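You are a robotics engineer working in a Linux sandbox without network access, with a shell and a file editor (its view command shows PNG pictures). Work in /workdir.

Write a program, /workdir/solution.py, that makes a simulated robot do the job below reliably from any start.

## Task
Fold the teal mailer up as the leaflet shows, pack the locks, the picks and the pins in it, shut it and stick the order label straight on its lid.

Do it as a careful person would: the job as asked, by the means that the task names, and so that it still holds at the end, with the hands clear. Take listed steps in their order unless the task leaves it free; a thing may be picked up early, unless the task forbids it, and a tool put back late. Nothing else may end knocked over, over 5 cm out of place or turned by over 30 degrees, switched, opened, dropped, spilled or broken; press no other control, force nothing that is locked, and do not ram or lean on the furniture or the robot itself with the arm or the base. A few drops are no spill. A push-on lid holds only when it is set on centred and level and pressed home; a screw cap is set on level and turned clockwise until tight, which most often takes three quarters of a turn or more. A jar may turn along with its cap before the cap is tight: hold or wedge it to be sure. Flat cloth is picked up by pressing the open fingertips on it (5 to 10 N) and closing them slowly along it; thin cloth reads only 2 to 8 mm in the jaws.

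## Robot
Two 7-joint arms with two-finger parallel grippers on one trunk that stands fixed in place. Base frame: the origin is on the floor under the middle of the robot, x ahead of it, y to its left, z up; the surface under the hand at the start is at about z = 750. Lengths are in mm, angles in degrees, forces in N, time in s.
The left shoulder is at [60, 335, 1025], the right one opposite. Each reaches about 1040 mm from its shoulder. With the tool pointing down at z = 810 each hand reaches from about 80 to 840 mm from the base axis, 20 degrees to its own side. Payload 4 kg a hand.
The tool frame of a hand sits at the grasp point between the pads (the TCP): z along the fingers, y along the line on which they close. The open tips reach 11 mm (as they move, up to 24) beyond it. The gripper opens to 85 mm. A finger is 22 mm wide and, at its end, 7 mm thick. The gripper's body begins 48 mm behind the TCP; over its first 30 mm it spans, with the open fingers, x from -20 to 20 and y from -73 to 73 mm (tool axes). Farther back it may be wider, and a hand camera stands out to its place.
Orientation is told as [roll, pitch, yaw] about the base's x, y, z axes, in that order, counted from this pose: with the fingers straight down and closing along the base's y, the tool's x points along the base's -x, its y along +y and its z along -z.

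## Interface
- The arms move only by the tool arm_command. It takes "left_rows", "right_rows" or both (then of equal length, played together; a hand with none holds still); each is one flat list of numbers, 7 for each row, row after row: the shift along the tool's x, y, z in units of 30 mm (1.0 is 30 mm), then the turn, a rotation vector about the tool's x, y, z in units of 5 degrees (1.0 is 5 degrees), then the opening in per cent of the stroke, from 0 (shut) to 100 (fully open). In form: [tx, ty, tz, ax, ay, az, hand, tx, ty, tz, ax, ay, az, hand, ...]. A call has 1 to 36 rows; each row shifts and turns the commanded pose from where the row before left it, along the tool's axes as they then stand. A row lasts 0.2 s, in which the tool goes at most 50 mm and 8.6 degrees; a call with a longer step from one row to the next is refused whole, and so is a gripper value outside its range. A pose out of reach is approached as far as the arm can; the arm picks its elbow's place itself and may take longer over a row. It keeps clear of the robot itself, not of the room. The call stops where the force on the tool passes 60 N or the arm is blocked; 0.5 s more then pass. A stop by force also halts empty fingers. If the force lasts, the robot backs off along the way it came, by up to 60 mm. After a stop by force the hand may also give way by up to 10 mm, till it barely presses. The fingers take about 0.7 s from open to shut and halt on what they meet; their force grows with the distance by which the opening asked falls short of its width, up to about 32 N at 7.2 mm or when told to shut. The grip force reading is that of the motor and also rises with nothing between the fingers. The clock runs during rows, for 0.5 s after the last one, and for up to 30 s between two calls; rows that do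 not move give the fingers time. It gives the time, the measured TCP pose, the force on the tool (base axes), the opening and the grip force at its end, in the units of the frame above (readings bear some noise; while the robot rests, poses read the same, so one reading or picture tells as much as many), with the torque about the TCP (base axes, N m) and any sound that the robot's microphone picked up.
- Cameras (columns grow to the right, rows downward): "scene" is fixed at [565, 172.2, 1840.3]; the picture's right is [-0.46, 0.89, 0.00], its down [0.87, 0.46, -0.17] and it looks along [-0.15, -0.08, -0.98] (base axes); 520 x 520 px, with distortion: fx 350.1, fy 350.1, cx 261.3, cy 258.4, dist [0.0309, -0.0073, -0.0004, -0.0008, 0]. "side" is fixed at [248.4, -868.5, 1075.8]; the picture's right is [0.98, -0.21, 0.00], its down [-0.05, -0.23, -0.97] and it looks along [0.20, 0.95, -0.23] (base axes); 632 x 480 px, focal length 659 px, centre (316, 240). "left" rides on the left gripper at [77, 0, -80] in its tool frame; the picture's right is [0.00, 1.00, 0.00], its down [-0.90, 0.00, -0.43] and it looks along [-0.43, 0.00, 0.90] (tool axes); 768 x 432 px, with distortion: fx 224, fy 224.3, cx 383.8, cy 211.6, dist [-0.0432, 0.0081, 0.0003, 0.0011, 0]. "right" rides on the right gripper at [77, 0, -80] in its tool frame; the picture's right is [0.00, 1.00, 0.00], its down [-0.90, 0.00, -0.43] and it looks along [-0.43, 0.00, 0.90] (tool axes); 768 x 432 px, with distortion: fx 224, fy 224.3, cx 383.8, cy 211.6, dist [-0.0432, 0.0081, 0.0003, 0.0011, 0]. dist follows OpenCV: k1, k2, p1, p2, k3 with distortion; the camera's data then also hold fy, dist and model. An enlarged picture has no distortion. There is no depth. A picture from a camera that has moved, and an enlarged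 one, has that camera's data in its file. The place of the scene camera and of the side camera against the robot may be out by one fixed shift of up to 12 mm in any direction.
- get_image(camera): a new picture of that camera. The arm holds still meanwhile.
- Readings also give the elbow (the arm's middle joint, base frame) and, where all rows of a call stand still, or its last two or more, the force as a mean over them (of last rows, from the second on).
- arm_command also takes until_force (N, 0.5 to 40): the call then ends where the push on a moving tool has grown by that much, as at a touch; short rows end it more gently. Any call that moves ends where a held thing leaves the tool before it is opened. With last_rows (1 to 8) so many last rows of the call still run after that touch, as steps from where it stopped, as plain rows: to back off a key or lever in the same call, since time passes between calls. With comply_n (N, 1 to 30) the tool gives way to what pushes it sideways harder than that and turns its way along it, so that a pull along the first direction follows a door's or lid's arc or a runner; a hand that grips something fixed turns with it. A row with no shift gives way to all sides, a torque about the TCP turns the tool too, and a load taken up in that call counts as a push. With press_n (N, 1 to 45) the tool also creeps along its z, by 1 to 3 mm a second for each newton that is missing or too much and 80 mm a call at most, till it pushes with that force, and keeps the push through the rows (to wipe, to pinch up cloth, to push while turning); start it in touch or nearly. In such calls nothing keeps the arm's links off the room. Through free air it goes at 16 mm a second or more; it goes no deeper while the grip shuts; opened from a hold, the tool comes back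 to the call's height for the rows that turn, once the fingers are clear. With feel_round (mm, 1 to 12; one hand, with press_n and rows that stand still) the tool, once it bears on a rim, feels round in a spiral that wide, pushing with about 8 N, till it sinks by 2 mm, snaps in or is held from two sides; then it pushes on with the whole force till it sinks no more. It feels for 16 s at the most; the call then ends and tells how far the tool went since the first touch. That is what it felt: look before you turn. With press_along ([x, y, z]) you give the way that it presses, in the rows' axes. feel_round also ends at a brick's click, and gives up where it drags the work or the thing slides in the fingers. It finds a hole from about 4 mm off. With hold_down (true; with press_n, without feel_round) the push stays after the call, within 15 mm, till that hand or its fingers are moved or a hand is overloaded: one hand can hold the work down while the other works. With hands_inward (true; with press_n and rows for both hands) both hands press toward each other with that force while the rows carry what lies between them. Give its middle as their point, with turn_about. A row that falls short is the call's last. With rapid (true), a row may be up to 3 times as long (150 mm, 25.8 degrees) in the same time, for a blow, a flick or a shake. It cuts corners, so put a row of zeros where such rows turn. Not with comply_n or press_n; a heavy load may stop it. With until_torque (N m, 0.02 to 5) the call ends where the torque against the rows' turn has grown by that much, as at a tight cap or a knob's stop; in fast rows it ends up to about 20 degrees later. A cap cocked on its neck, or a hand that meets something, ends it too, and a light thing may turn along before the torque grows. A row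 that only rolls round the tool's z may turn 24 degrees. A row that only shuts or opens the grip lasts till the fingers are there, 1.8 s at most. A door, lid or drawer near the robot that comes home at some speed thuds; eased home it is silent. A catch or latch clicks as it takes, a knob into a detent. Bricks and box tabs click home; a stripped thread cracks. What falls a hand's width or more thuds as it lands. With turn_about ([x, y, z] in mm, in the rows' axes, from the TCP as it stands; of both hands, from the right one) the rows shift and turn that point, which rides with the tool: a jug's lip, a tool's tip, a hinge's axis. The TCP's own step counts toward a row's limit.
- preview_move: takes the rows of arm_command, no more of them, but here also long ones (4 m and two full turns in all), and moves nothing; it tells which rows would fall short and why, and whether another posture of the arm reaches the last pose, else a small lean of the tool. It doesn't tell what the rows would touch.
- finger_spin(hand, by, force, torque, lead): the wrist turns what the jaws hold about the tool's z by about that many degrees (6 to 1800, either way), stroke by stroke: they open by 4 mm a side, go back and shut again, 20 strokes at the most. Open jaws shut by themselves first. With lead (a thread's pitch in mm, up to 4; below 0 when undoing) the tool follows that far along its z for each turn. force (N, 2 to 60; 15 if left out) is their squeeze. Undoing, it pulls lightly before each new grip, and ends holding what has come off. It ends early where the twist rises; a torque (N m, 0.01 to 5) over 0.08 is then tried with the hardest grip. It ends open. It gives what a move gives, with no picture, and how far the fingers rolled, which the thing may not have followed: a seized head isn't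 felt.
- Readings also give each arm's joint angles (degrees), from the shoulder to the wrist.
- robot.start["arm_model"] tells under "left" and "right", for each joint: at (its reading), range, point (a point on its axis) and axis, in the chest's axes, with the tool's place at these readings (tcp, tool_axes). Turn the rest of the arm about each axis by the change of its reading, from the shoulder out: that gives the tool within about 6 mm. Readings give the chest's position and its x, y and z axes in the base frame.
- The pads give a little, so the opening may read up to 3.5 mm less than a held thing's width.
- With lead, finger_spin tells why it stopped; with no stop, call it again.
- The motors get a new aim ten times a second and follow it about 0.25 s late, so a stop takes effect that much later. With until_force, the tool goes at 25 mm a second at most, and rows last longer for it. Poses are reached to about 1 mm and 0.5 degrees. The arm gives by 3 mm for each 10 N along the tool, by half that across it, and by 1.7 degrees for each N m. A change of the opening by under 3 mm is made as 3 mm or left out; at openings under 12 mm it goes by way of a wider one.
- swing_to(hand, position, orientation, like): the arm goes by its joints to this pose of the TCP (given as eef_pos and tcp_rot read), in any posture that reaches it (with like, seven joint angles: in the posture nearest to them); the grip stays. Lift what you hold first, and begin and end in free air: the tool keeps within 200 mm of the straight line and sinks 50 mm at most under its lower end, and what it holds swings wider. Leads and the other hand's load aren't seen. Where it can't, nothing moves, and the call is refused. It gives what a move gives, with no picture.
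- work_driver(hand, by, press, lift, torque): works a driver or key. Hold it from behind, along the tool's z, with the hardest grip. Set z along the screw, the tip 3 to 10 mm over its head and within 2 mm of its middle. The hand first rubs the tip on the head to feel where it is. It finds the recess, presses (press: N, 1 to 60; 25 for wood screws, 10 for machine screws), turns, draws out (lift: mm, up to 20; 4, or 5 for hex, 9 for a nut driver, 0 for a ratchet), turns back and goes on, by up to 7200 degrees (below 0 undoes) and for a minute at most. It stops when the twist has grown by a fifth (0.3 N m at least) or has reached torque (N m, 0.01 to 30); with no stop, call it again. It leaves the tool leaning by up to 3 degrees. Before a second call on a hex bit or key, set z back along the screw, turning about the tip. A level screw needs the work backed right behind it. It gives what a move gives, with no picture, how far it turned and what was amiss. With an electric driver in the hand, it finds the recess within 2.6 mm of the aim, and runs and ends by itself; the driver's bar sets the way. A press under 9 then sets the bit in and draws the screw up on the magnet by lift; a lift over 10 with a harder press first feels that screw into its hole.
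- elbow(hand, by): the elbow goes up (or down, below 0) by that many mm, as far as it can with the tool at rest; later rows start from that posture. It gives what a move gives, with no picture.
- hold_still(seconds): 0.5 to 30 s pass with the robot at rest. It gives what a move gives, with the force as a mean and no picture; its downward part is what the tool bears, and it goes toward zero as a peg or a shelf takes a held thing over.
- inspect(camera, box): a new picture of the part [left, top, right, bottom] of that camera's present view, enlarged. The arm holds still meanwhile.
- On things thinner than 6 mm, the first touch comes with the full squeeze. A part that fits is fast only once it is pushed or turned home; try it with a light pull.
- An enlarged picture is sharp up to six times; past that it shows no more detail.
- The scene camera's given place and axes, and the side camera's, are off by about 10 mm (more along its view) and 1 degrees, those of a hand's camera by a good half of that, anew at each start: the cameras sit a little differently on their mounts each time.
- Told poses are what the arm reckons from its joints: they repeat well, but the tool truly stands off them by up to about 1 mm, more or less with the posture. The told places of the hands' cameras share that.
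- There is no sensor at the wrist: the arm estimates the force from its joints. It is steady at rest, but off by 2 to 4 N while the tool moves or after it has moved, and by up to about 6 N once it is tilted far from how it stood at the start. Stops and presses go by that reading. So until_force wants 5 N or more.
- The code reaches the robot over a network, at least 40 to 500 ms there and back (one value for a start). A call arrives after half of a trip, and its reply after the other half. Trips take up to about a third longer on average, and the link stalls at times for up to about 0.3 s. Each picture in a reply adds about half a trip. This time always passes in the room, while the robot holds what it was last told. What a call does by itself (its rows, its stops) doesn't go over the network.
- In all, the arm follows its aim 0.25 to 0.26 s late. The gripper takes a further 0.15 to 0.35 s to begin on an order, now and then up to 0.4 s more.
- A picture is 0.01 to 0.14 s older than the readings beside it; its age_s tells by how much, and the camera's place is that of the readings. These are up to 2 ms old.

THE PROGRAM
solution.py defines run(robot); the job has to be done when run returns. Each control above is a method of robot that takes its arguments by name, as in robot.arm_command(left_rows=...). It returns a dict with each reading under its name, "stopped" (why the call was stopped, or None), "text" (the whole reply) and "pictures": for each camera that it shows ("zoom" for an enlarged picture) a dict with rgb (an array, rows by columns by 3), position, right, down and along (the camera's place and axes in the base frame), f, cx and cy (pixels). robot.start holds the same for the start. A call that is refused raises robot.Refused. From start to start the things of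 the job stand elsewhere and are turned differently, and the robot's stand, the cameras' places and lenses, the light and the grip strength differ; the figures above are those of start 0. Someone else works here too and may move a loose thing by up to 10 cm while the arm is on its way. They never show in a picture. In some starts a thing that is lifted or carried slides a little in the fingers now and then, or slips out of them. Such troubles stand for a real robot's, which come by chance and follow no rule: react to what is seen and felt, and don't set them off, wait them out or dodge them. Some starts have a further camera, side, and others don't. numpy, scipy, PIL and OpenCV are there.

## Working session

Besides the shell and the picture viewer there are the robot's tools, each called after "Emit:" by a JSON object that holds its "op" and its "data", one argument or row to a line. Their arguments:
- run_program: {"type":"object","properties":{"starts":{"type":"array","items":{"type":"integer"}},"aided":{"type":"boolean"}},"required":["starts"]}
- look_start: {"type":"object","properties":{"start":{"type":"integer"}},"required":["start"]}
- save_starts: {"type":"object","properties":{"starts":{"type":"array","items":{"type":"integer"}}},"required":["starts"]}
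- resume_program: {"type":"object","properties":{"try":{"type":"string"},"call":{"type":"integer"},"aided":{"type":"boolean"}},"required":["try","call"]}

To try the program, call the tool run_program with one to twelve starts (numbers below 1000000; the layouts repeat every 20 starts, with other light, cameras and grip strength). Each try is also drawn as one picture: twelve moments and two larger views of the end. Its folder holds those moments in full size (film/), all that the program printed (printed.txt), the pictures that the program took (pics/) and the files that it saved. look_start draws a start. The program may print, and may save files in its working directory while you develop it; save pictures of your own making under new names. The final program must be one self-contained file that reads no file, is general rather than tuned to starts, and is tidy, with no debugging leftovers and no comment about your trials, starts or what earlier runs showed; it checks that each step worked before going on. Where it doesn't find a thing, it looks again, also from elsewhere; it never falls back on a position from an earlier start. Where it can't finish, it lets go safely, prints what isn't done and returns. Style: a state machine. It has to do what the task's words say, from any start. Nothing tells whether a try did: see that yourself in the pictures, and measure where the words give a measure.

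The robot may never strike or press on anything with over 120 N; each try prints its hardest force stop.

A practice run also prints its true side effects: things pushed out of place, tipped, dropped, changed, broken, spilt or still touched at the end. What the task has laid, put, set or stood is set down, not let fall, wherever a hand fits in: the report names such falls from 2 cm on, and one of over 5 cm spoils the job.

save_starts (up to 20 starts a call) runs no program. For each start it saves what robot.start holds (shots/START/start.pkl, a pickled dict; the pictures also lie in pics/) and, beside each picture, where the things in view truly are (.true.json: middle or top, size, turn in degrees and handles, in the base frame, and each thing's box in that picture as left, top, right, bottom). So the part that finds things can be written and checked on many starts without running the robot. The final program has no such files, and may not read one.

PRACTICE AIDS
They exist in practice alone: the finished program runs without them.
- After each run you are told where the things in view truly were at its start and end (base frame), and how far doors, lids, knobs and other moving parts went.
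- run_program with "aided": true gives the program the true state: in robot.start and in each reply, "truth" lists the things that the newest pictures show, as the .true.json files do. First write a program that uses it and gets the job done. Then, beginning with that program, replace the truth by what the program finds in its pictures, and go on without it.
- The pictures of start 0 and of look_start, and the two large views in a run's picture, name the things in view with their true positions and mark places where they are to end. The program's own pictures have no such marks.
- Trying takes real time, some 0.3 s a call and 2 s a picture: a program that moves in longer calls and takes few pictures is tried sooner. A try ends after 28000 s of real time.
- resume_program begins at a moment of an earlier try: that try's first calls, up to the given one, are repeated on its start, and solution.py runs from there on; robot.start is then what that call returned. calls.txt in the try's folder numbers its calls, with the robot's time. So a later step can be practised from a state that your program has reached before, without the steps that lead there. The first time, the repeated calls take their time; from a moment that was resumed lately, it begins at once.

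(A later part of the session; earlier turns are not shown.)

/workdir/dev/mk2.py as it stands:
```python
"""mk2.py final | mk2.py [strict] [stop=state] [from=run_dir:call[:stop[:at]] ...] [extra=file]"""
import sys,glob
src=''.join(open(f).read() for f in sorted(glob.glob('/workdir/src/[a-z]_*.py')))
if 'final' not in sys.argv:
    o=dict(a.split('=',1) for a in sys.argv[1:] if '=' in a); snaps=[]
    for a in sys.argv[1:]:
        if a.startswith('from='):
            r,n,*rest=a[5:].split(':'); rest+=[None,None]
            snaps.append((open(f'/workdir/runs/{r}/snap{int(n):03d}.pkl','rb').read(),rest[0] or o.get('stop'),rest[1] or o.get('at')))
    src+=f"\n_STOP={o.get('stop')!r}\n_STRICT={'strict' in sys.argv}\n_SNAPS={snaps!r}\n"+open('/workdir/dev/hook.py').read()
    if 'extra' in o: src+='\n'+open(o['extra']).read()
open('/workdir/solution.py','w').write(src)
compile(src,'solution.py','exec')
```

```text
truly, at the end (base frame, mm): teal mailer middle [435.0, 116.0, 751.0], turned -91.0 degrees; locks middle [439.0, 165.0, 761.0], turned 0.0 degrees; teal mailer inside top [439.0, 116.0, 753.0], turned -91.0 degrees; picks middle [437.0, 76.0, 761.0], turned -1.0 degrees; pins middle [438.0, 122.0, 761.0], turned 1.0 degrees; order label middle [437.0, 96.0, 806.0], turned -90.0 degrees; teal mailer right wall top middle [435.0, 31.0, 806.0], turned to 92.1 degrees (shut 90.0, open 0.0); teal mailer left wall top middle [436.0, 202.0, 806.0], turned to 94.5 degrees (shut 90.0, open 0.0); teal mailer right front ear middle [405.0, 32.0, 778.0], turned to 89.4 degrees (shut 90.0, open 0.0); teal mailer left front ear middle [407.0, 202.0, 778.0], turned to 89.4 degrees (shut 90.0, open 0.0); teal mailer right outer wall middle [435.0, 28.0, 779.0], turned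 to 89.5 degrees (shut 90.0, open 0.0); teal mailer left outer wall middle [436.0, 205.0, 779.0], turned to 89.5 degrees (shut 90.0, open 0.0); teal mailer right inner wall middle [435.0, 35.0, 780.0], turned to 87.2 degrees (shut 90.0, open 0.0); teal mailer right lid wing middle [436.0, 44.0, 785.0], turned to 103.3 degrees (shut 90.0, open 0.0); teal mailer left lid wing middle [437.0, 192.0, 784.0], turned to 92.5 degrees (shut 90.0, open 0.0); teal mailer left inner wall middle [436.0, 198.0, 779.0], turned to 84.8 degrees (shut 90.0, open 0.0)
truly, parts that move: teal mailer right front ear turns from 90 (shut) to 0 (open) degrees: -0 at the start, -63.9 to 154.2 on the way, 89.4 at the end; teal mailer right inner wall turns from 90 (shut) to 0 (open) degrees: -0 at the start, -0 to 111 on the way, 87.2 at the end; teal mailer right wall top turns from 90 (shut) to 0 (open) degrees: -0 at the start, -2.9 to 95.1 on the way, 92.1 at the end; teal mailer right outer wall turns from 90 (shut) to 0 (open) degrees: -0 at the start, -0 to 90.8 on the way, 89.5 at the end; teal mailer front wall turns from 90 (shut) to 0 (open) degrees: 0 at the start, -2.7 to 156.5 on the way, 89.3 at the end; teal mailer right back ear turns from 90 (shut) to 0 (open) degrees: 0 at the start, -1.3 to 159.6 on the way, 89.4 at the end; teal mailer back wall turns from 90 (shut) to 0 (open) degrees: -0 at the start, -0 to 137.5 on the way, 91.2 at the end; teal mailer right lid wing turns from 90 (shut) to 0 (open) degrees: 0 at the start, 0 to 172 on the way, 103.3 at the end
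The mailer is folded, packed, shut and labelled.

start 1006: the program ran to its end; ended at 926 s after 349 calls; force stops 0; side effects: none; picture: runs/088_start1006/film.png
truly, at the start (base frame, mm): teal mailer middle [439.0, -98.0, 751.0], turned -61.0 degrees; locks middle [449.0, 362.0, 767.0], turned 18.0 degrees; teal mailer inside top [442.0, -96.0, 753.0], turned -61.0 degrees; picks middle [484.0, 226.0, 767.0], turned 20.0 degrees; pins middle [467.0, 294.0, 767.0], turned 11.0 degrees; order label middle [414.0, -401.0, 825.0], turned -90.0 degrees; goods board middle [467.0, 294.0, 754.0], turned 15.0 degrees; label cassette middle [670.0, 270.0, 774.0], turned -90.0 degrees; teal mailer right outer wall middle [495.0, -200.0, 751.0], turned to -0.0 degrees (shut 90.0, open 0.0); teal mailer right back ear middle [559.0, -154.0, 751.0], turned to 0.0 degrees (shut 90.0, open 0.0); teal mailer right wall top middle [510.0, -227.0, 751.0], turned to -0.0 degrees (shut 90.0, open 0.0); teal mailer right inner wall middle [525.0, -253.0, 751.0], turned to -0.0 degrees (shut 90.0, open 0.0); parcel middle [642.0, 470.0, 785.0], turned -90.0 degrees; teal mailer right front ear middle [423.0, -230.0, 751.0], turned to -0.0 degrees (shut 90.0, open 0.0); teal mailer back wall middle [508.0, -60.0, 751.0], turned to -0.0 degrees (shut 90.0, open 0.0); teal mailer right lid wing middle [623.0, -106.0, 751.0], turned to 0.0 degrees (shut 90.0, open 0.0)
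truly, at the end (base frame, mm): teal mailer middle [412.0, -29.0, 751.0], turned -91.0 degrees; locks middle [408.0, 21.0, 761.0], turned 179.0 degrees; teal mailer inside top [416.0, -29.0, 753.0], turned -91.0 degrees; picks middle [403.0, -69.0, 761.0], turned 180.0 degrees; pins middle [406.0, -23.0, 761.0], turned 179.0 degrees; order label middle [415.0, -48.0, 806.0], turned -91.0 degrees; teal mailer right wall top middle [410.0, -114.0, 806.0], turned to 92.1 degrees (shut 90.0, open 0.0); teal mailer left wall top middle [414.0, 57.0, 806.0], turned to 94.4 degrees (shut 90.0, open 0.0); teal mailer left front ear middle [385.0, 57.0, 778.0], turned to 89.4 degrees (shut 90.0, open 0.0); teal mailer right front ear middle [381.0, -113.0, 778.0], turned to 89.4 degrees (shut 90.0, open 0.0); teal mailer right outer wall middle [410.0, -117.0, 779.0], turned to 89.5 degrees (shut 90.0, open 0.0); teal mailer left outer wall middle [414.0, 60.0, 779.0], turned to 89.5 degrees (shut 90.0, open 0.0); teal mailer right inner wall middle [410.0, -110.0, 780.0], turned to 87.1 degrees (shut 90.0, open 0.0); teal mailer left lid wing middle [415.0, 47.0, 784.0], turned to 94.2 degrees (shut 90.0, open 0.0); teal mailer left inner wall middle [414.0, 53.0, 779.0], turned to 84.8 degrees (shut 90.0, open 0.0); teal mailer right lid wing middle [411.0, -101.0, 785.0], turned to 103.3 degrees (shut 90.0, open 0.0)
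truly, parts that move: teal mailer right outer wall turns from 90 (shut) to 0 (open) degrees: -0 at the start, -0 to 90.2 on the way, 89.5 at the end; teal mailer right back ear turns from 90 (shut) to 0 (open) degrees: 0 at the start, -1.3 to 166.7 on the way, 89.5 at the end; teal mailer right wall top turns from 90 (shut) to 0 (open) degrees: -0 at the start, -0 to 95.2 on the way, 92.1 at the end; teal mailer right inner wall turns from 90 (shut) to 0 (open) degrees: -0 at the start, -3.1 to 106.5 on the way, 87.1 at the end; teal mailer right front ear turns from 90 (shut) to 0 (open) degrees: -0 at the start, -55.4 to 151 on the way, 89.4 at the end; teal mailer back wall turns from 90 (shut) to 0 (open) degrees: -0 at the start, -0 to 138.4 on the way, 91.2 at the end; teal mailer right lid wing turns from 90 (shut) to 0 (open) degrees: 0 at the start, 0 to 172 on the way, 103.3 at the end; teal mailer front wall turns from 90 (shut) to 0 (open) degrees: 0 at the start, 0 to 153.9 on the way, 89.3 at the end
The mailer is folded, packed, shut and labelled.

start 1007: the program ran to its end; ended at 806 s after 341 calls; force stops 0; side effects: none; picture: runs/088_start1007/film.png
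truly, at the start (base frame, mm): teal mailer middle [357.0, -20.0, 751.0], turned -117.0 degrees; locks middle [324.0, 264.0, 767.0], turned 158.0 degrees; teal mailer inside top [360.0, -22.0, 753.0], turned -117.0 degrees; picks middle [385.0, 391.0, 767.0], turned 160.0 degrees; pins middle [354.0, 327.0, 767.0], turned 151.0 degrees; order label middle [353.0, -414.0, 825.0], turned -90.0 degrees; teal mailer back wall middle [427.0, -56.0, 751.0], turned to -0.0 degrees (shut 90.0, open 0.0); teal mailer lid middle [496.0, -91.0, 751.0], turned to -0.0 degrees (shut 90.0, open 0.0); goods board middle [354.0, 327.0, 754.0], turned 155.0 degrees; label cassette middle [570.0, 270.0, 774.0], turned -90.0 degrees; parcel middle [542.0, 470.0, 785.0], turned -90.0 degrees; teal mailer right lid wing middle [452.0, -178.0, 751.0], turned to 0.0 degrees (shut 90.0, open 0.0); teal mailer right back ear middle [377.0, -151.0, 751.0], turned to 0.0 degrees (shut 90.0, open 0.0); teal mailer tuck flap middle [562.0, -125.0, 751.0], turned to -0.0 degrees (shut 90.0, open 0.0); teal mailer left lid wing middle [540.0, -5.0, 751.0], turned to 0.0 degrees (shut 90.0, open 0.0); teal mailer left back ear middle [474.0, 40.0, 751.0], turned to 0.0 degrees (shut 90.0, open 0.0)
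truly, at the end (base frame, mm): teal mailer middle [404.0, -40.0, 751.0], turned -96.0 degrees; locks middle [413.0, 7.0, 761.0], turned -5.0 degrees; teal mailer inside top [408.0, -40.0, 753.0], turned -96.0 degrees; picks middle [402.0, -81.0, 761.0], turned -6.0 degrees; pins middle [410.0, -36.0, 761.0], turned -6.0 degrees; order label middle [406.0, -59.0, 806.0], turned -94.0 degrees; teal mailer right wall top middle [395.0, -125.0, 806.0], turned to 92.6 degrees (shut 90.0, open 0.0); teal mailer left wall top middle [412.0, 45.0, 806.0], turned to 94.2 degrees (shut 90.0, open 0.0); teal mailer right outer wall middle [395.0, -128.0, 779.0], turned to 89.5 degrees (shut 90.0, open 0.0); teal mailer left front ear middle [383.0, 48.0, 778.0], turned to 89.4 degrees (shut 90.0, open 0.0); teal mailer right front ear middle [366.0, -122.0, 778.0], turned to 89.4 degrees (shut 90.0, open 0.0); teal mailer right inner wall middle [396.0, -121.0, 780.0], turned to 86.7 degrees (shut 90.0, open 0.0); teal mailer right lid wing middle [397.0, -112.0, 785.0], turned to 103.2 degrees (shut 90.0, open 0.0); teal mailer left outer wall middle [412.0, 48.0, 779.0], turned to 89.5 degrees (shut 90.0, open 0.0); teal mailer left lid wing middle [412.0, 36.0, 784.0], turned to 90.7 degrees (shut 90.0, open 0.0); teal mailer left inner wall middle [412.0, 41.0, 779.0], turned to 85.0 degrees (shut 90.0, open 0.0)
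truly, parts that move: teal mailer back wall turns from 90 (shut) to 0 (open) degrees: -0 at the start, -0 to 133.9 on the way, 91.2 at the end; teal mailer lid turns from 90 (shut) to 0 (open) degrees: -0 at the start, -72.6 to 94.6 on the way, 91.5 at the end; teal mailer right lid wing turns from 90 (shut) to 0 (open) degrees: 0 at the start, 0 to 172 on the way, 103.2 at the end; teal mailer right back ear turns from 90 (shut) to 0 (open) degrees: 0 at the start, 0 to 154.7 on the way, 89.4 at the end; teal mailer tuck flap turns from 90 (shut) to 0 (open) degrees: -0 at the start, -0 to 134.1 on the way, 88 at the end; teal mailer left lid wing turns from 90 (shut) to 0 (open) degrees: 0 at the start, -0.6 to 172 on the way, 90.7 at the end; teal mailer left back ear turns from 90 (shut) to 0 (open) degrees: 0 at the start, 0 to 151.1 on the way, 89.4 at the end; teal mailer left outer wall turns from 90 (shut) to 0 (open) degrees: -0 at the start, -0 to 90.4 on the way, 89.5 at the end
The mailer is folded, packed, shut and labelled.

start 1008: the program ran to its end; ended at 855 s after 362 calls; force stops 1, the hardest at 60 N; side effects: none; picture: runs/088_start1008/film.png
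truly, at the start (base frame, mm): teal mailer middle [350.0, 48.0, 751.0], turned -76.0 degrees; locks middle [464.0, 429.0, 767.0], turned -106.0 degrees; teal mailer inside top [354.0, 49.0, 753.0], turned -76.0 degrees; picks middle [331.0, 474.0, 767.0], turned -104.0 degrees; pins middle [397.0, 452.0, 767.0], turned -113.0 degrees; order label middle [383.0, -260.0, 825.0], turned -90.0 degrees; teal mailer back wall middle [427.0, 68.0, 751.0], turned to -0.0 degrees (shut 90.0, open 0.0); parcel middle [592.0, 620.0, 785.0], turned -90.0 degrees; teal mailer right outer wall middle [379.0, -64.0, 751.0], turned to -0.0 degrees (shut 90.0, open 0.0); teal mailer front wall middle [274.0, 28.0, 751.0], turned to -0.0 degrees (shut 90.0, open 0.0); teal mailer right back ear middle [452.0, -37.0, 751.0], turned to 0.0 degrees (shut 90.0, open 0.0); teal mailer right wall top middle [386.0, -94.0, 751.0], turned to -0.0 degrees (shut 90.0, open 0.0); teal mailer right front ear middle [301.0, -75.0, 751.0], turned to -0.0 degrees (shut 90.0, open 0.0); teal mailer lid middle [502.0, 87.0, 751.0], turned to -0.0 degrees (shut 90.0, open 0.0); teal mailer left outer wall middle [321.0, 160.0, 751.0], turned to -0.0 degrees (shut 90.0, open 0.0); teal mailer left back ear middle [399.0, 171.0, 751.0], turned to 0.0 degrees (shut 90.0, open 0.0)
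truly, at the end (base frame, mm): teal mailer middle [413.0, 116.0, 751.0], turned -90.0 degrees; locks middle [413.0, 165.0, 761.0], turned -180.0 degrees; teal mailer inside top [417.0, 116.0, 753.0], turned -90.0 degrees; picks middle [412.0, 76.0, 761.0], turned -180.0 degrees; pins middle [414.0, 122.0, 761.0], turned -180.0 degrees; order label middle [414.0, 95.0, 806.0], turned -90.0 degrees; teal mailer right wall top middle [413.0, 30.0, 806.0], turned to 90.9 degrees (shut 90.0, open 0.0); teal mailer left wall top middle [413.0, 201.0, 806.0], turned to 94.7 degrees (shut 90.0, open 0.0); teal mailer right front ear middle [383.0, 31.0, 778.0], turned to 89.4 degrees (shut 90.0, open 0.0); teal mailer left front ear middle [384.0, 201.0, 778.0], turned to 89.4 degrees (shut 90.0, open 0.0); teal mailer right outer wall middle [413.0, 27.0, 779.0], turned to 89.5 degrees (shut 90.0, open 0.0); teal mailer left outer wall middle [413.0, 204.0, 779.0], turned to 89.5 degrees (shut 90.0, open 0.0); teal mailer right inner wall middle [413.0, 34.0, 780.0], turned to 88.4 degrees (shut 90.0, open 0.0); teal mailer left lid wing middle [414.0, 192.0, 784.0], turned to 92.9 degrees (shut 90.0, open 0.0); teal mailer right lid wing middle [414.0, 43.0, 785.0], turned to 103.3 degrees (shut 90.0, open 0.0); teal mailer left inner wall middle [413.0, 197.0, 779.0], turned to 84.5 degrees (shut 90.0, open 0.0)
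truly, parts that move: teal mailer back wall turns from 90 (shut) to 0 (open) degrees: -0 at the start, -0 to 137 on the way, 91.2 at the end; teal mailer right outer wall turns from 90 (shut) to 0 (open) degrees: -0 at the start, -0 to 90.5 on the way, 89.5 at the end; teal mailer front wall turns from 90 (shut) to 0 (open) degrees: -0 at the start, -0 to 153.8 on the way, 89.3 at the end; teal mailer right back ear turns from 90 (shut) to 0 (open) degrees: 0 at the start, -1.2 to 156 on the way, 89.4 at the end; teal mailer right wall top turns from 90 (shut) to 0 (open) degrees: -0 at the start, -0.3 to 95 on the way, 90.9 at the end; teal mailer right front ear turns from 90 (shut) to 0 (open) degrees: -0 at the start, -54.8 to 151.8 on the way, 89.4 at the end; teal mailer lid turns from 90 (shut) to 0 (open) degrees: -0 at the start, -75.7 to 94.3 on the way, 91.5 at the end; teal mailer left outer wall turns from 90 (shut) to 0 (open) degrees: -0 at the start, -0 to 89.9 on the way, 89.5 at the end
Setback in 'roll the left side': stopped in row 6 (left hand): the force on the tool passed its limit at 60 N (the readings are from after the stop); the commanded pose is now the measured one
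The mailer is folded, packed, shut and labelled.

start 1009: the program ran to its end; ended at 812 s after 340 calls; force stops 0; side effects: none; picture: runs/088_start1009/film.png
truly, at the start (base frame, mm): teal mailer middle [397.0, 93.0, 751.0], turned -92.0 degrees; locks middle [367.0, 504.0, 767.0], turned 7.0 degrees; teal mailer inside top [401.0, 93.0, 753.0], turned -92.0 degrees; picks middle [376.0, 364.0, 767.0], turned 9.0 degrees; pins middle [372.0, 434.0, 767.0], turned 0.0 degrees; order label middle [371.0, -253.0, 825.0], turned -90.0 degrees; parcel middle [592.0, 620.0, 785.0], turned -90.0 degrees; teal mailer right outer wall middle [394.0, -23.0, 751.0], turned to -0.0 degrees (shut 90.0, open 0.0); teal mailer right front ear middle [317.0, -12.0, 751.0], turned to -0.0 degrees (shut 90.0, open 0.0); teal mailer front wall middle [319.0, 96.0, 751.0], turned to 0.0 degrees (shut 90.0, open 0.0); postal scale tare key middle [695.0, 552.0, 776.0], slid to -0.0 (shut 0.0, open 3.0); label cassette middle [620.0, 420.0, 774.0], turned -90.0 degrees; teal mailer right wall top middle [393.0, -53.0, 751.0], turned to -0.0 degrees (shut 90.0, open 0.0); teal mailer right back ear middle [472.0, -16.0, 751.0], turned to 0.0 degrees (shut 90.0, open 0.0); teal mailer back wall middle [476.0, 91.0, 751.0], turned to -0.0 degrees (shut 90.0, open 0.0); teal mailer right inner wall middle [392.0, -83.0, 751.0], turned to -0.0 degrees (shut 90.0, open 0.0)
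truly, at the end (base frame, mm): teal mailer middle [413.0, 119.0, 751.0], turned -92.0 degrees; locks middle [413.0, 166.0, 761.0], turned 179.0 degrees; teal mailer inside top [417.0, 119.0, 753.0], turned -92.0 degrees; picks middle [408.0, 79.0, 761.0], turned 178.0 degrees; pins middle [413.0, 123.0, 761.0], turned 178.0 degrees; order label middle [414.0, 99.0, 806.0], turned -91.0 degrees; teal mailer right wall top middle [409.0, 34.0, 806.0], turned to 92.4 degrees (shut 90.0, open 0.0); teal mailer left wall top middle [417.0, 205.0, 806.0], turned to 94.7 degrees (shut 90.0, open 0.0); teal mailer left front ear middle [387.0, 206.0, 778.0], turned to 89.4 degrees (shut 90.0, open 0.0); teal mailer right front ear middle [380.0, 36.0, 778.0], turned to 89.4 degrees (shut 90.0, open 0.0); teal mailer right outer wall middle [409.0, 31.0, 779.0], turned to 89.5 degrees (shut 90.0, open 0.0); teal mailer left outer wall middle [417.0, 208.0, 779.0], turned to 89.5 degrees (shut 90.0, open 0.0); teal mailer right inner wall middle [410.0, 38.0, 780.0], turned to 86.8 degrees (shut 90.0, open 0.0); teal mailer right lid wing middle [411.0, 47.0, 785.0], turned to 103.3 degrees (shut 90.0, open 0.0); teal mailer left lid wing middle [417.0, 196.0, 784.0], turned to 91.5 degrees (shut 90.0, open 0.0); teal mailer left inner wall middle [416.0, 201.0, 779.0], turned to 84.5 degrees (shut 90.0, open 0.0)
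truly, parts that move: teal mailer right outer wall turns from 90 (shut) to 0 (open) degrees: -0 at the start, -0 to 89.9 on the way, 89.5 at the end; teal mailer right front ear turns from 90 (shut) to 0 (open) degrees: -0 at the start, -57.3 to 151.4 on the way, 89.4 at the end; teal mailer front wall turns from 90 (shut) to 0 (open) degrees: 0 at the start, 0 to 154.5 on the way, 89.3 at the end; postal scale tare key slides from 0 (shut) to 3 (open) mm: -0 at the start, -0 to -0 on the way, -0 at the end; teal mailer right wall top turns from 90 (shut) to 0 (open) degrees: -0 at the start, -1.1 to 94.9 on the way, 92.4 at the end; teal mailer right back ear turns from 90 (shut) to 0 (open) degrees: 0 at the start, -1.3 to 154.5 on the way, 89.4 at the end; teal mailer back wall turns from 90 (shut) to 0 (open) degrees: -0 at the start, -0 to 136.7 on the way, 91.2 at the end; teal mailer right inner wall turns from 90 (shut) to 0 (open) degrees: -0 at the start, -0 to 107.4 on the way, 86.8 at the end
The mailer is folded, packed, shut and labelled.

start 1010: the program ran to its end; ended at 825 s after 329 calls; force stops 0; side effects: none; picture: runs/088_start1010/film.png
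truly, at the start (base frame, mm): teal mailer middle [399.0, 42.0, 751.0], turned -103.0 degrees; locks middle [440.0, 478.0, 767.0], turned 11.0 degrees; teal mailer inside top [402.0, 41.0, 753.0], turned -103.0 degrees; picks middle [459.0, 339.0, 767.0], turned 13.0 degrees; pins middle [449.0, 408.0, 767.0], turned 4.0 degrees; order label middle [446.0, -309.0, 825.0], turned -89.0 degrees; goods board middle [449.0, 408.0, 754.0], turned 8.0 degrees; label cassette middle [670.0, 370.0, 774.0], turned -90.0 degrees; teal mailer right outer wall middle [373.0, -72.0, 751.0], turned to -0.0 degrees (shut 90.0, open 0.0); teal mailer right wall top middle [367.0, -102.0, 751.0], turned to -0.0 degrees (shut 90.0, open 0.0); teal mailer right front ear middle [299.0, -46.0, 751.0], turned to -0.0 degrees (shut 90.0, open 0.0); teal mailer right back ear middle [451.0, -80.0, 751.0], turned to 0.0 degrees (shut 90.0, open 0.0); teal mailer right inner wall middle [360.0, -131.0, 751.0], turned to 0.0 degrees (shut 90.0, open 0.0); teal mailer front wall middle [322.0, 59.0, 751.0], turned to -0.0 degrees (shut 90.0, open 0.0); teal mailer back wall middle [476.0, 24.0, 751.0], turned to -0.0 degrees (shut 90.0, open 0.0); parcel middle [642.0, 570.0, 785.0], turned -90.0 degrees
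truly, at the end (base frame, mm): teal mailer middle [413.0, 66.0, 751.0], turned -88.0 degrees; locks middle [414.0, 113.0, 761.0], turned -178.0 degrees; teal mailer inside top [417.0, 66.0, 753.0], turned -88.0 degrees; picks middle [417.0, 26.0, 761.0], turned -177.0 degrees; pins middle [412.0, 69.0, 761.0], turned -177.0 degrees; order label middle [416.0, 45.0, 806.0], turned -87.0 degrees; teal mailer left wall top middle [410.0, 151.0, 806.0], turned to 94.2 degrees (shut 90.0, open 0.0); teal mailer right wall top middle [416.0, -19.0, 806.0], turned to 92.4 degrees (shut 90.0, open 0.0); teal mailer right front ear middle [387.0, -20.0, 778.0], turned to 89.4 degrees (shut 90.0, open 0.0); teal mailer left front ear middle [381.0, 150.0, 778.0], turned to 89.4 degrees (shut 90.0, open 0.0); teal mailer left outer wall middle [410.0, 154.0, 779.0], turned to 89.5 degrees (shut 90.0, open 0.0); teal mailer right outer wall middle [416.0, -23.0, 779.0], turned to 89.5 degrees (shut 90.0, open 0.0); teal mailer left lid wing middle [411.0, 142.0, 784.0], turned to 91.9 degrees (shut 90.0, open 0.0); teal mailer left inner wall middle [410.0, 147.0, 779.0], turned to 85.1 degrees (shut 90.0, open 0.0); teal mailer right inner wall middle [416.0, -16.0, 780.0], turned to 86.8 degrees (shut 90.0, open 0.0); teal mailer right lid wing middle [417.0, -7.0, 785.0], turned to 103.3 degrees (shut 90.0, open 0.0)
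truly, parts that move: teal mailer right outer wall turns from 90 (shut) to 0 (open) degrees: -0 at the start, -0 to 90.5 on the way, 89.5 at the end; teal mailer right wall top turns from 90 (shut) to 0 (open) degrees: -0 at the start, -0 to 95.1 on the way, 92.4 at the end; teal mailer right front ear turns from 90 (shut) to 0 (open) degrees: -0 at the start, -54.1 to 152.5 on the way, 89.4 at the end; teal mailer right back ear turns from 90 (shut) to 0 (open) degrees: 0 at the start, -0.8 to 154 on the way, 89.4 at the end; teal mailer right inner wall turns from 90 (shut) to 0 (open) degrees: 0 at the start, -0.2 to 108 on the way, 86.8 at the end; teal mailer front wall turns from 90 (shut) to 0 (open) degrees: -0 at the start, -0 to 153.5 on the way, 89.3 at the end; teal mailer back wall turns from 90 (shut) to 0 (open) degrees: -0 at the start, -0 to 134.9 on the way, 91.2 at the end; teal mailer left wall top turns from 90 (shut) to 0 (open) degrees: -0 at the start, -3.4 to 94.4 on the way, 94.2 at the end
The mailer is folded, packed, shut and labelled.

start 1011: the program ran to its end; ended at 828 s after 334 calls; force stops 0; side effects: none; picture: runs/088_start1011/film.png
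truly, at the start (base frame, mm): teal mailer middle [550.0, -30.0, 751.0], turned -69.0 degrees; locks middle [592.0, 316.0, 767.0], turned -131.0 degrees; teal mailer inside top [554.0, -29.0, 753.0], turned -69.0 degrees; picks middle [492.0, 413.0, 767.0], turned -129.0 degrees; pins middle [542.0, 365.0, 767.0], turned -138.0 degrees; order label middle [508.0, -357.0, 825.0], turned -91.0 degrees; teal mailer right front ear middle [517.0, -159.0, 751.0], turned to -0.0 degrees (shut 90.0, open 0.0); teal mailer right outer wall middle [592.0, -138.0, 751.0], turned to -0.0 degrees (shut 90.0, open 0.0); teal mailer right wall top middle [604.0, -167.0, 751.0], turned to -0.0 degrees (shut 90.0, open 0.0); teal mailer front wall middle [477.0, -59.0, 751.0], turned to 0.0 degrees (shut 90.0, open 0.0); teal mailer right inner wall middle [615.0, -195.0, 751.0], turned to -0.0 degrees (shut 90.0, open 0.0); teal mailer right back ear middle [662.0, -102.0, 751.0], turned to 0.0 degrees (shut 90.0, open 0.0); teal mailer back wall middle [624.0, -2.0, 751.0], turned to -0.0 degrees (shut 90.0, open 0.0); label feeder middle [558.0, -358.0, 787.0], turned -91.0 degrees; goods board middle [542.0, 365.0, 754.0], turned -134.0 degrees; teal mailer left front ear middle [439.0, 41.0, 751.0], turned to -0.0 degrees (shut 90.0, open 0.0)
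truly, at the end (base frame, mm): teal mailer middle [453.0, 16.0, 751.0], turned -89.0 degrees; locks middle [452.0, 62.0, 761.0], turned -178.0 degrees; teal mailer inside top [457.0, 16.0, 753.0], turned -89.0 degrees; picks middle [453.0, -26.0, 761.0], turned 2.0 degrees; pins middle [457.0, 19.0, 761.0], turned 2.0 degrees; order label middle [457.0, -6.0, 806.0], turned -88.0 degrees; teal mailer left wall top middle [452.0, 101.0, 806.0], turned to 94.3 degrees (shut 90.0, open 0.0); teal mailer right wall top middle [455.0, -69.0, 806.0], turned to 91.9 degrees (shut 90.0, open 0.0); teal mailer left front ear middle [422.0, 100.0, 778.0], turned to 89.4 degrees (shut 90.0, open 0.0); teal mailer right front ear middle [425.0, -70.0, 778.0], turned to 89.4 degrees (shut 90.0, open 0.0); teal mailer left outer wall middle [452.0, 104.0, 779.0], turned to 89.5 degrees (shut 90.0, open 0.0); teal mailer right outer wall middle [455.0, -73.0, 779.0], turned to 89.5 degrees (shut 90.0, open 0.0); teal mailer left lid wing middle [453.0, 93.0, 784.0], turned to 90.6 degrees (shut 90.0, open 0.0); teal mailer left inner wall middle [452.0, 97.0, 779.0], turned to 84.9 degrees (shut 90.0, open 0.0); teal mailer right inner wall middle [455.0, -66.0, 780.0], turned to 87.3 degrees (shut 90.0, open 0.0); teal mailer right lid wing middle [455.0, -57.0, 785.0], turned to 103.3 degrees (shut 90.0, open 0.0)
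truly, parts that move: teal mailer right front ear turns from 90 (shut) to 0 (open) degrees: -0 at the start, -60 to 151.9 on the way, 89.4 at the end; teal mailer right outer wall turns from 90 (shut) to 0 (open) degrees: -0 at the start, -0 to 90.4 on the way, 89.5 at the end; teal mailer right wall top turns from 90 (shut) to 0 (open) degrees: -0 at the start, -1.2 to 95.1 on the way, 91.9 at the end; teal mailer front wall turns from 90 (shut) to 0 (open) degrees: 0 at the start, -2.9 to 155.3 on the way, 89.3 at the end; teal mailer right inner wall turns from 90 (shut) to 0 (open) degrees: -0 at the start, -0 to 108.9 on the way, 87.3 at the end; teal mailer right back ear turns from 90 (shut) to 0 (open) degrees: 0 at the start, -1.3 to 156.4 on the way, 89.4 at the end; teal mailer back wall turns from 90 (shut) to 0 (open) degrees: -0 at the start, -0 to 135.3 on the way, 91.2 at the end; teal mailer left front ear turns from 90 (shut) to 0 (open) degrees: -0 at the start, -60 to 151.8 on the way, 89.4 at the end
The mailer is folded, packed, shut and labelled.
```

View /workdir/runs/088_start1004/film.png

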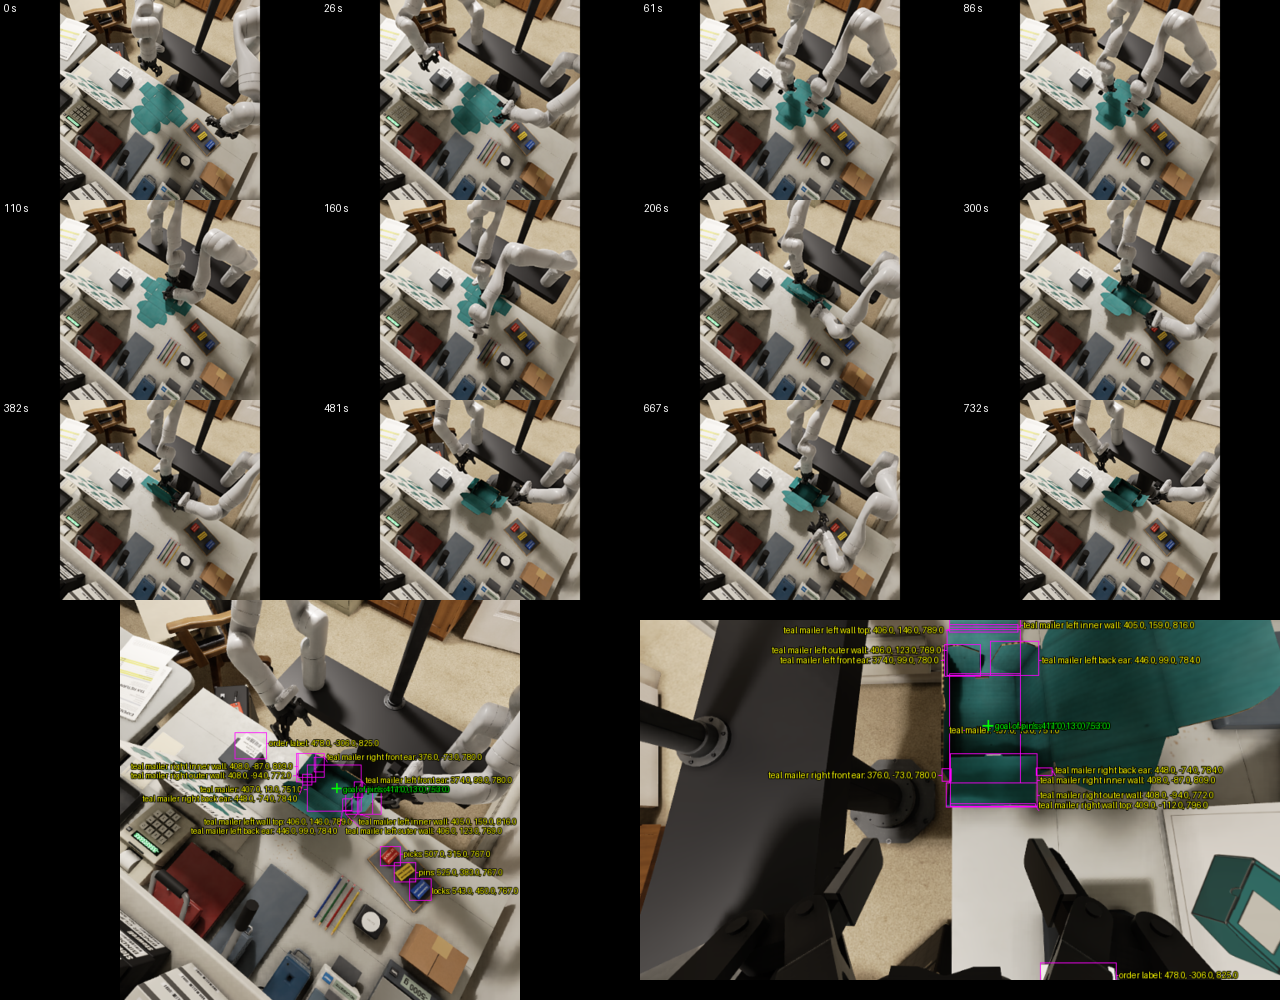

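View /workdir/runs/088_start1002/film.png

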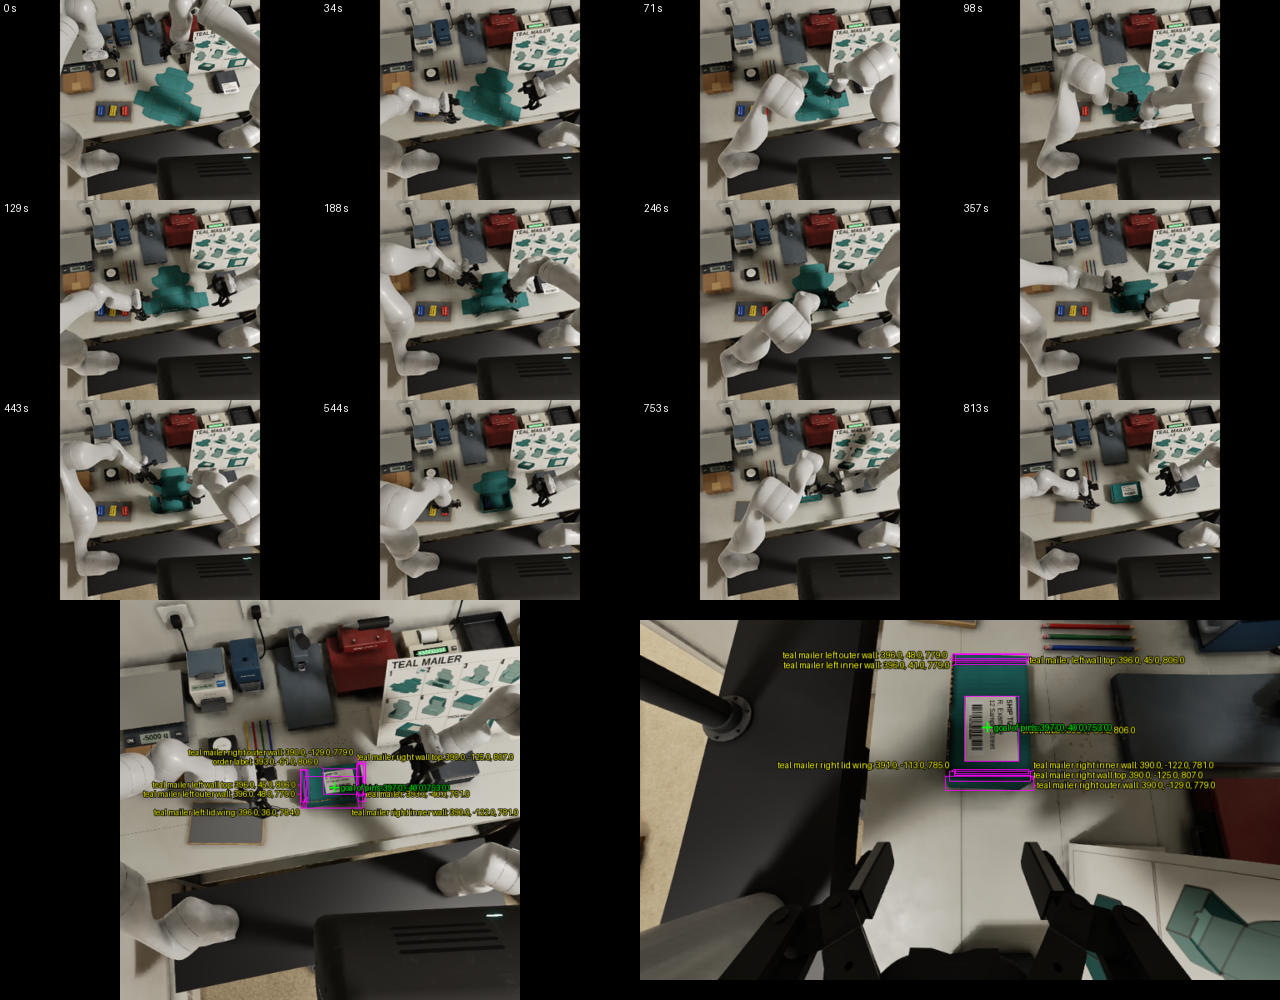

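```bash
cd /workdir; ls runs/088_start1004 runs/088_start1004/film; tail -5 runs/088_start1004/calls.txt; cat dev/part.sh; cat dev/x_iron.py | head -50
```

```text
runs/088_start1004:
calls.txt
film
film.png
pics
printed.txt
solution.py

runs/088_start1004/film:
00_0s.png
01_26s.png
02_61s.png
03_86s.png
04_110s.png
05_160s.png
06_206s.png
07_300s.png
08_382s.png
09_481s.png
10_667s.png
11_732s.png
283 725.9 s get_image
284 726.4 s get_image
285 729.6 s hold_still
286 730.8 s arm_command
287 732.0 s arm_command
#!/bin/bash
# part.sh run from to [width]
awk -v a="== $2" -v b="== $3" 'index($0,a)==1{p=1} index($0,b)==1&&p&&index($0,a)!=1{exit} p' /workdir/runs/$1/log.txt | sed -E 's/ (locks|picks|pins)\([^)]*\)//g; s/ [LR](front|back)_ear=8[0-9]\/(89|90)\??//g; s/ sw[lr]=-?[0-9]+//g' | grep -v ' elbow | $' | sed -E 's/ !stops so far: [0-9]+, the hardest at [0-9]+ N//' | cut -c1-${4:-170}
_good=Job.iron_side
def _bad(self,side):
    if self.attempt: return _good(self,side)
    def finger(u, w, lean, inward=0, down=0):
        return Aim(vec(side * u, -12, w), leaning(side * lean, 0, V), 0, vec(-side * inward, 0, -down))
    self.fly({side: finger(190, 55, 25)}, 125)
    self.move({side: [finger(150, 48, 25), finger(115, 62, 25), finger(96, 68, 25)]}, 14)
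    self.move({side: [finger(*key) for key in ((85, 69, 20, 4, 3), (80, 66, 10, 4, 6), (79, 62, 0, 3, 12),(79, 60, -6, 3, 22), (79, 58, -12, 3, 32))]}, 3)
    self.arms.wait(2)
    self.move({side: [finger(79, 62, -12), finger(95, 75, 0), finger(150, 120, 15)]}, 15)
Job.iron_side=_bad
```

```bash
cd /workdir && python3 dev/mk2.py stop="pack the locks" && echo built
```

```text
built
```

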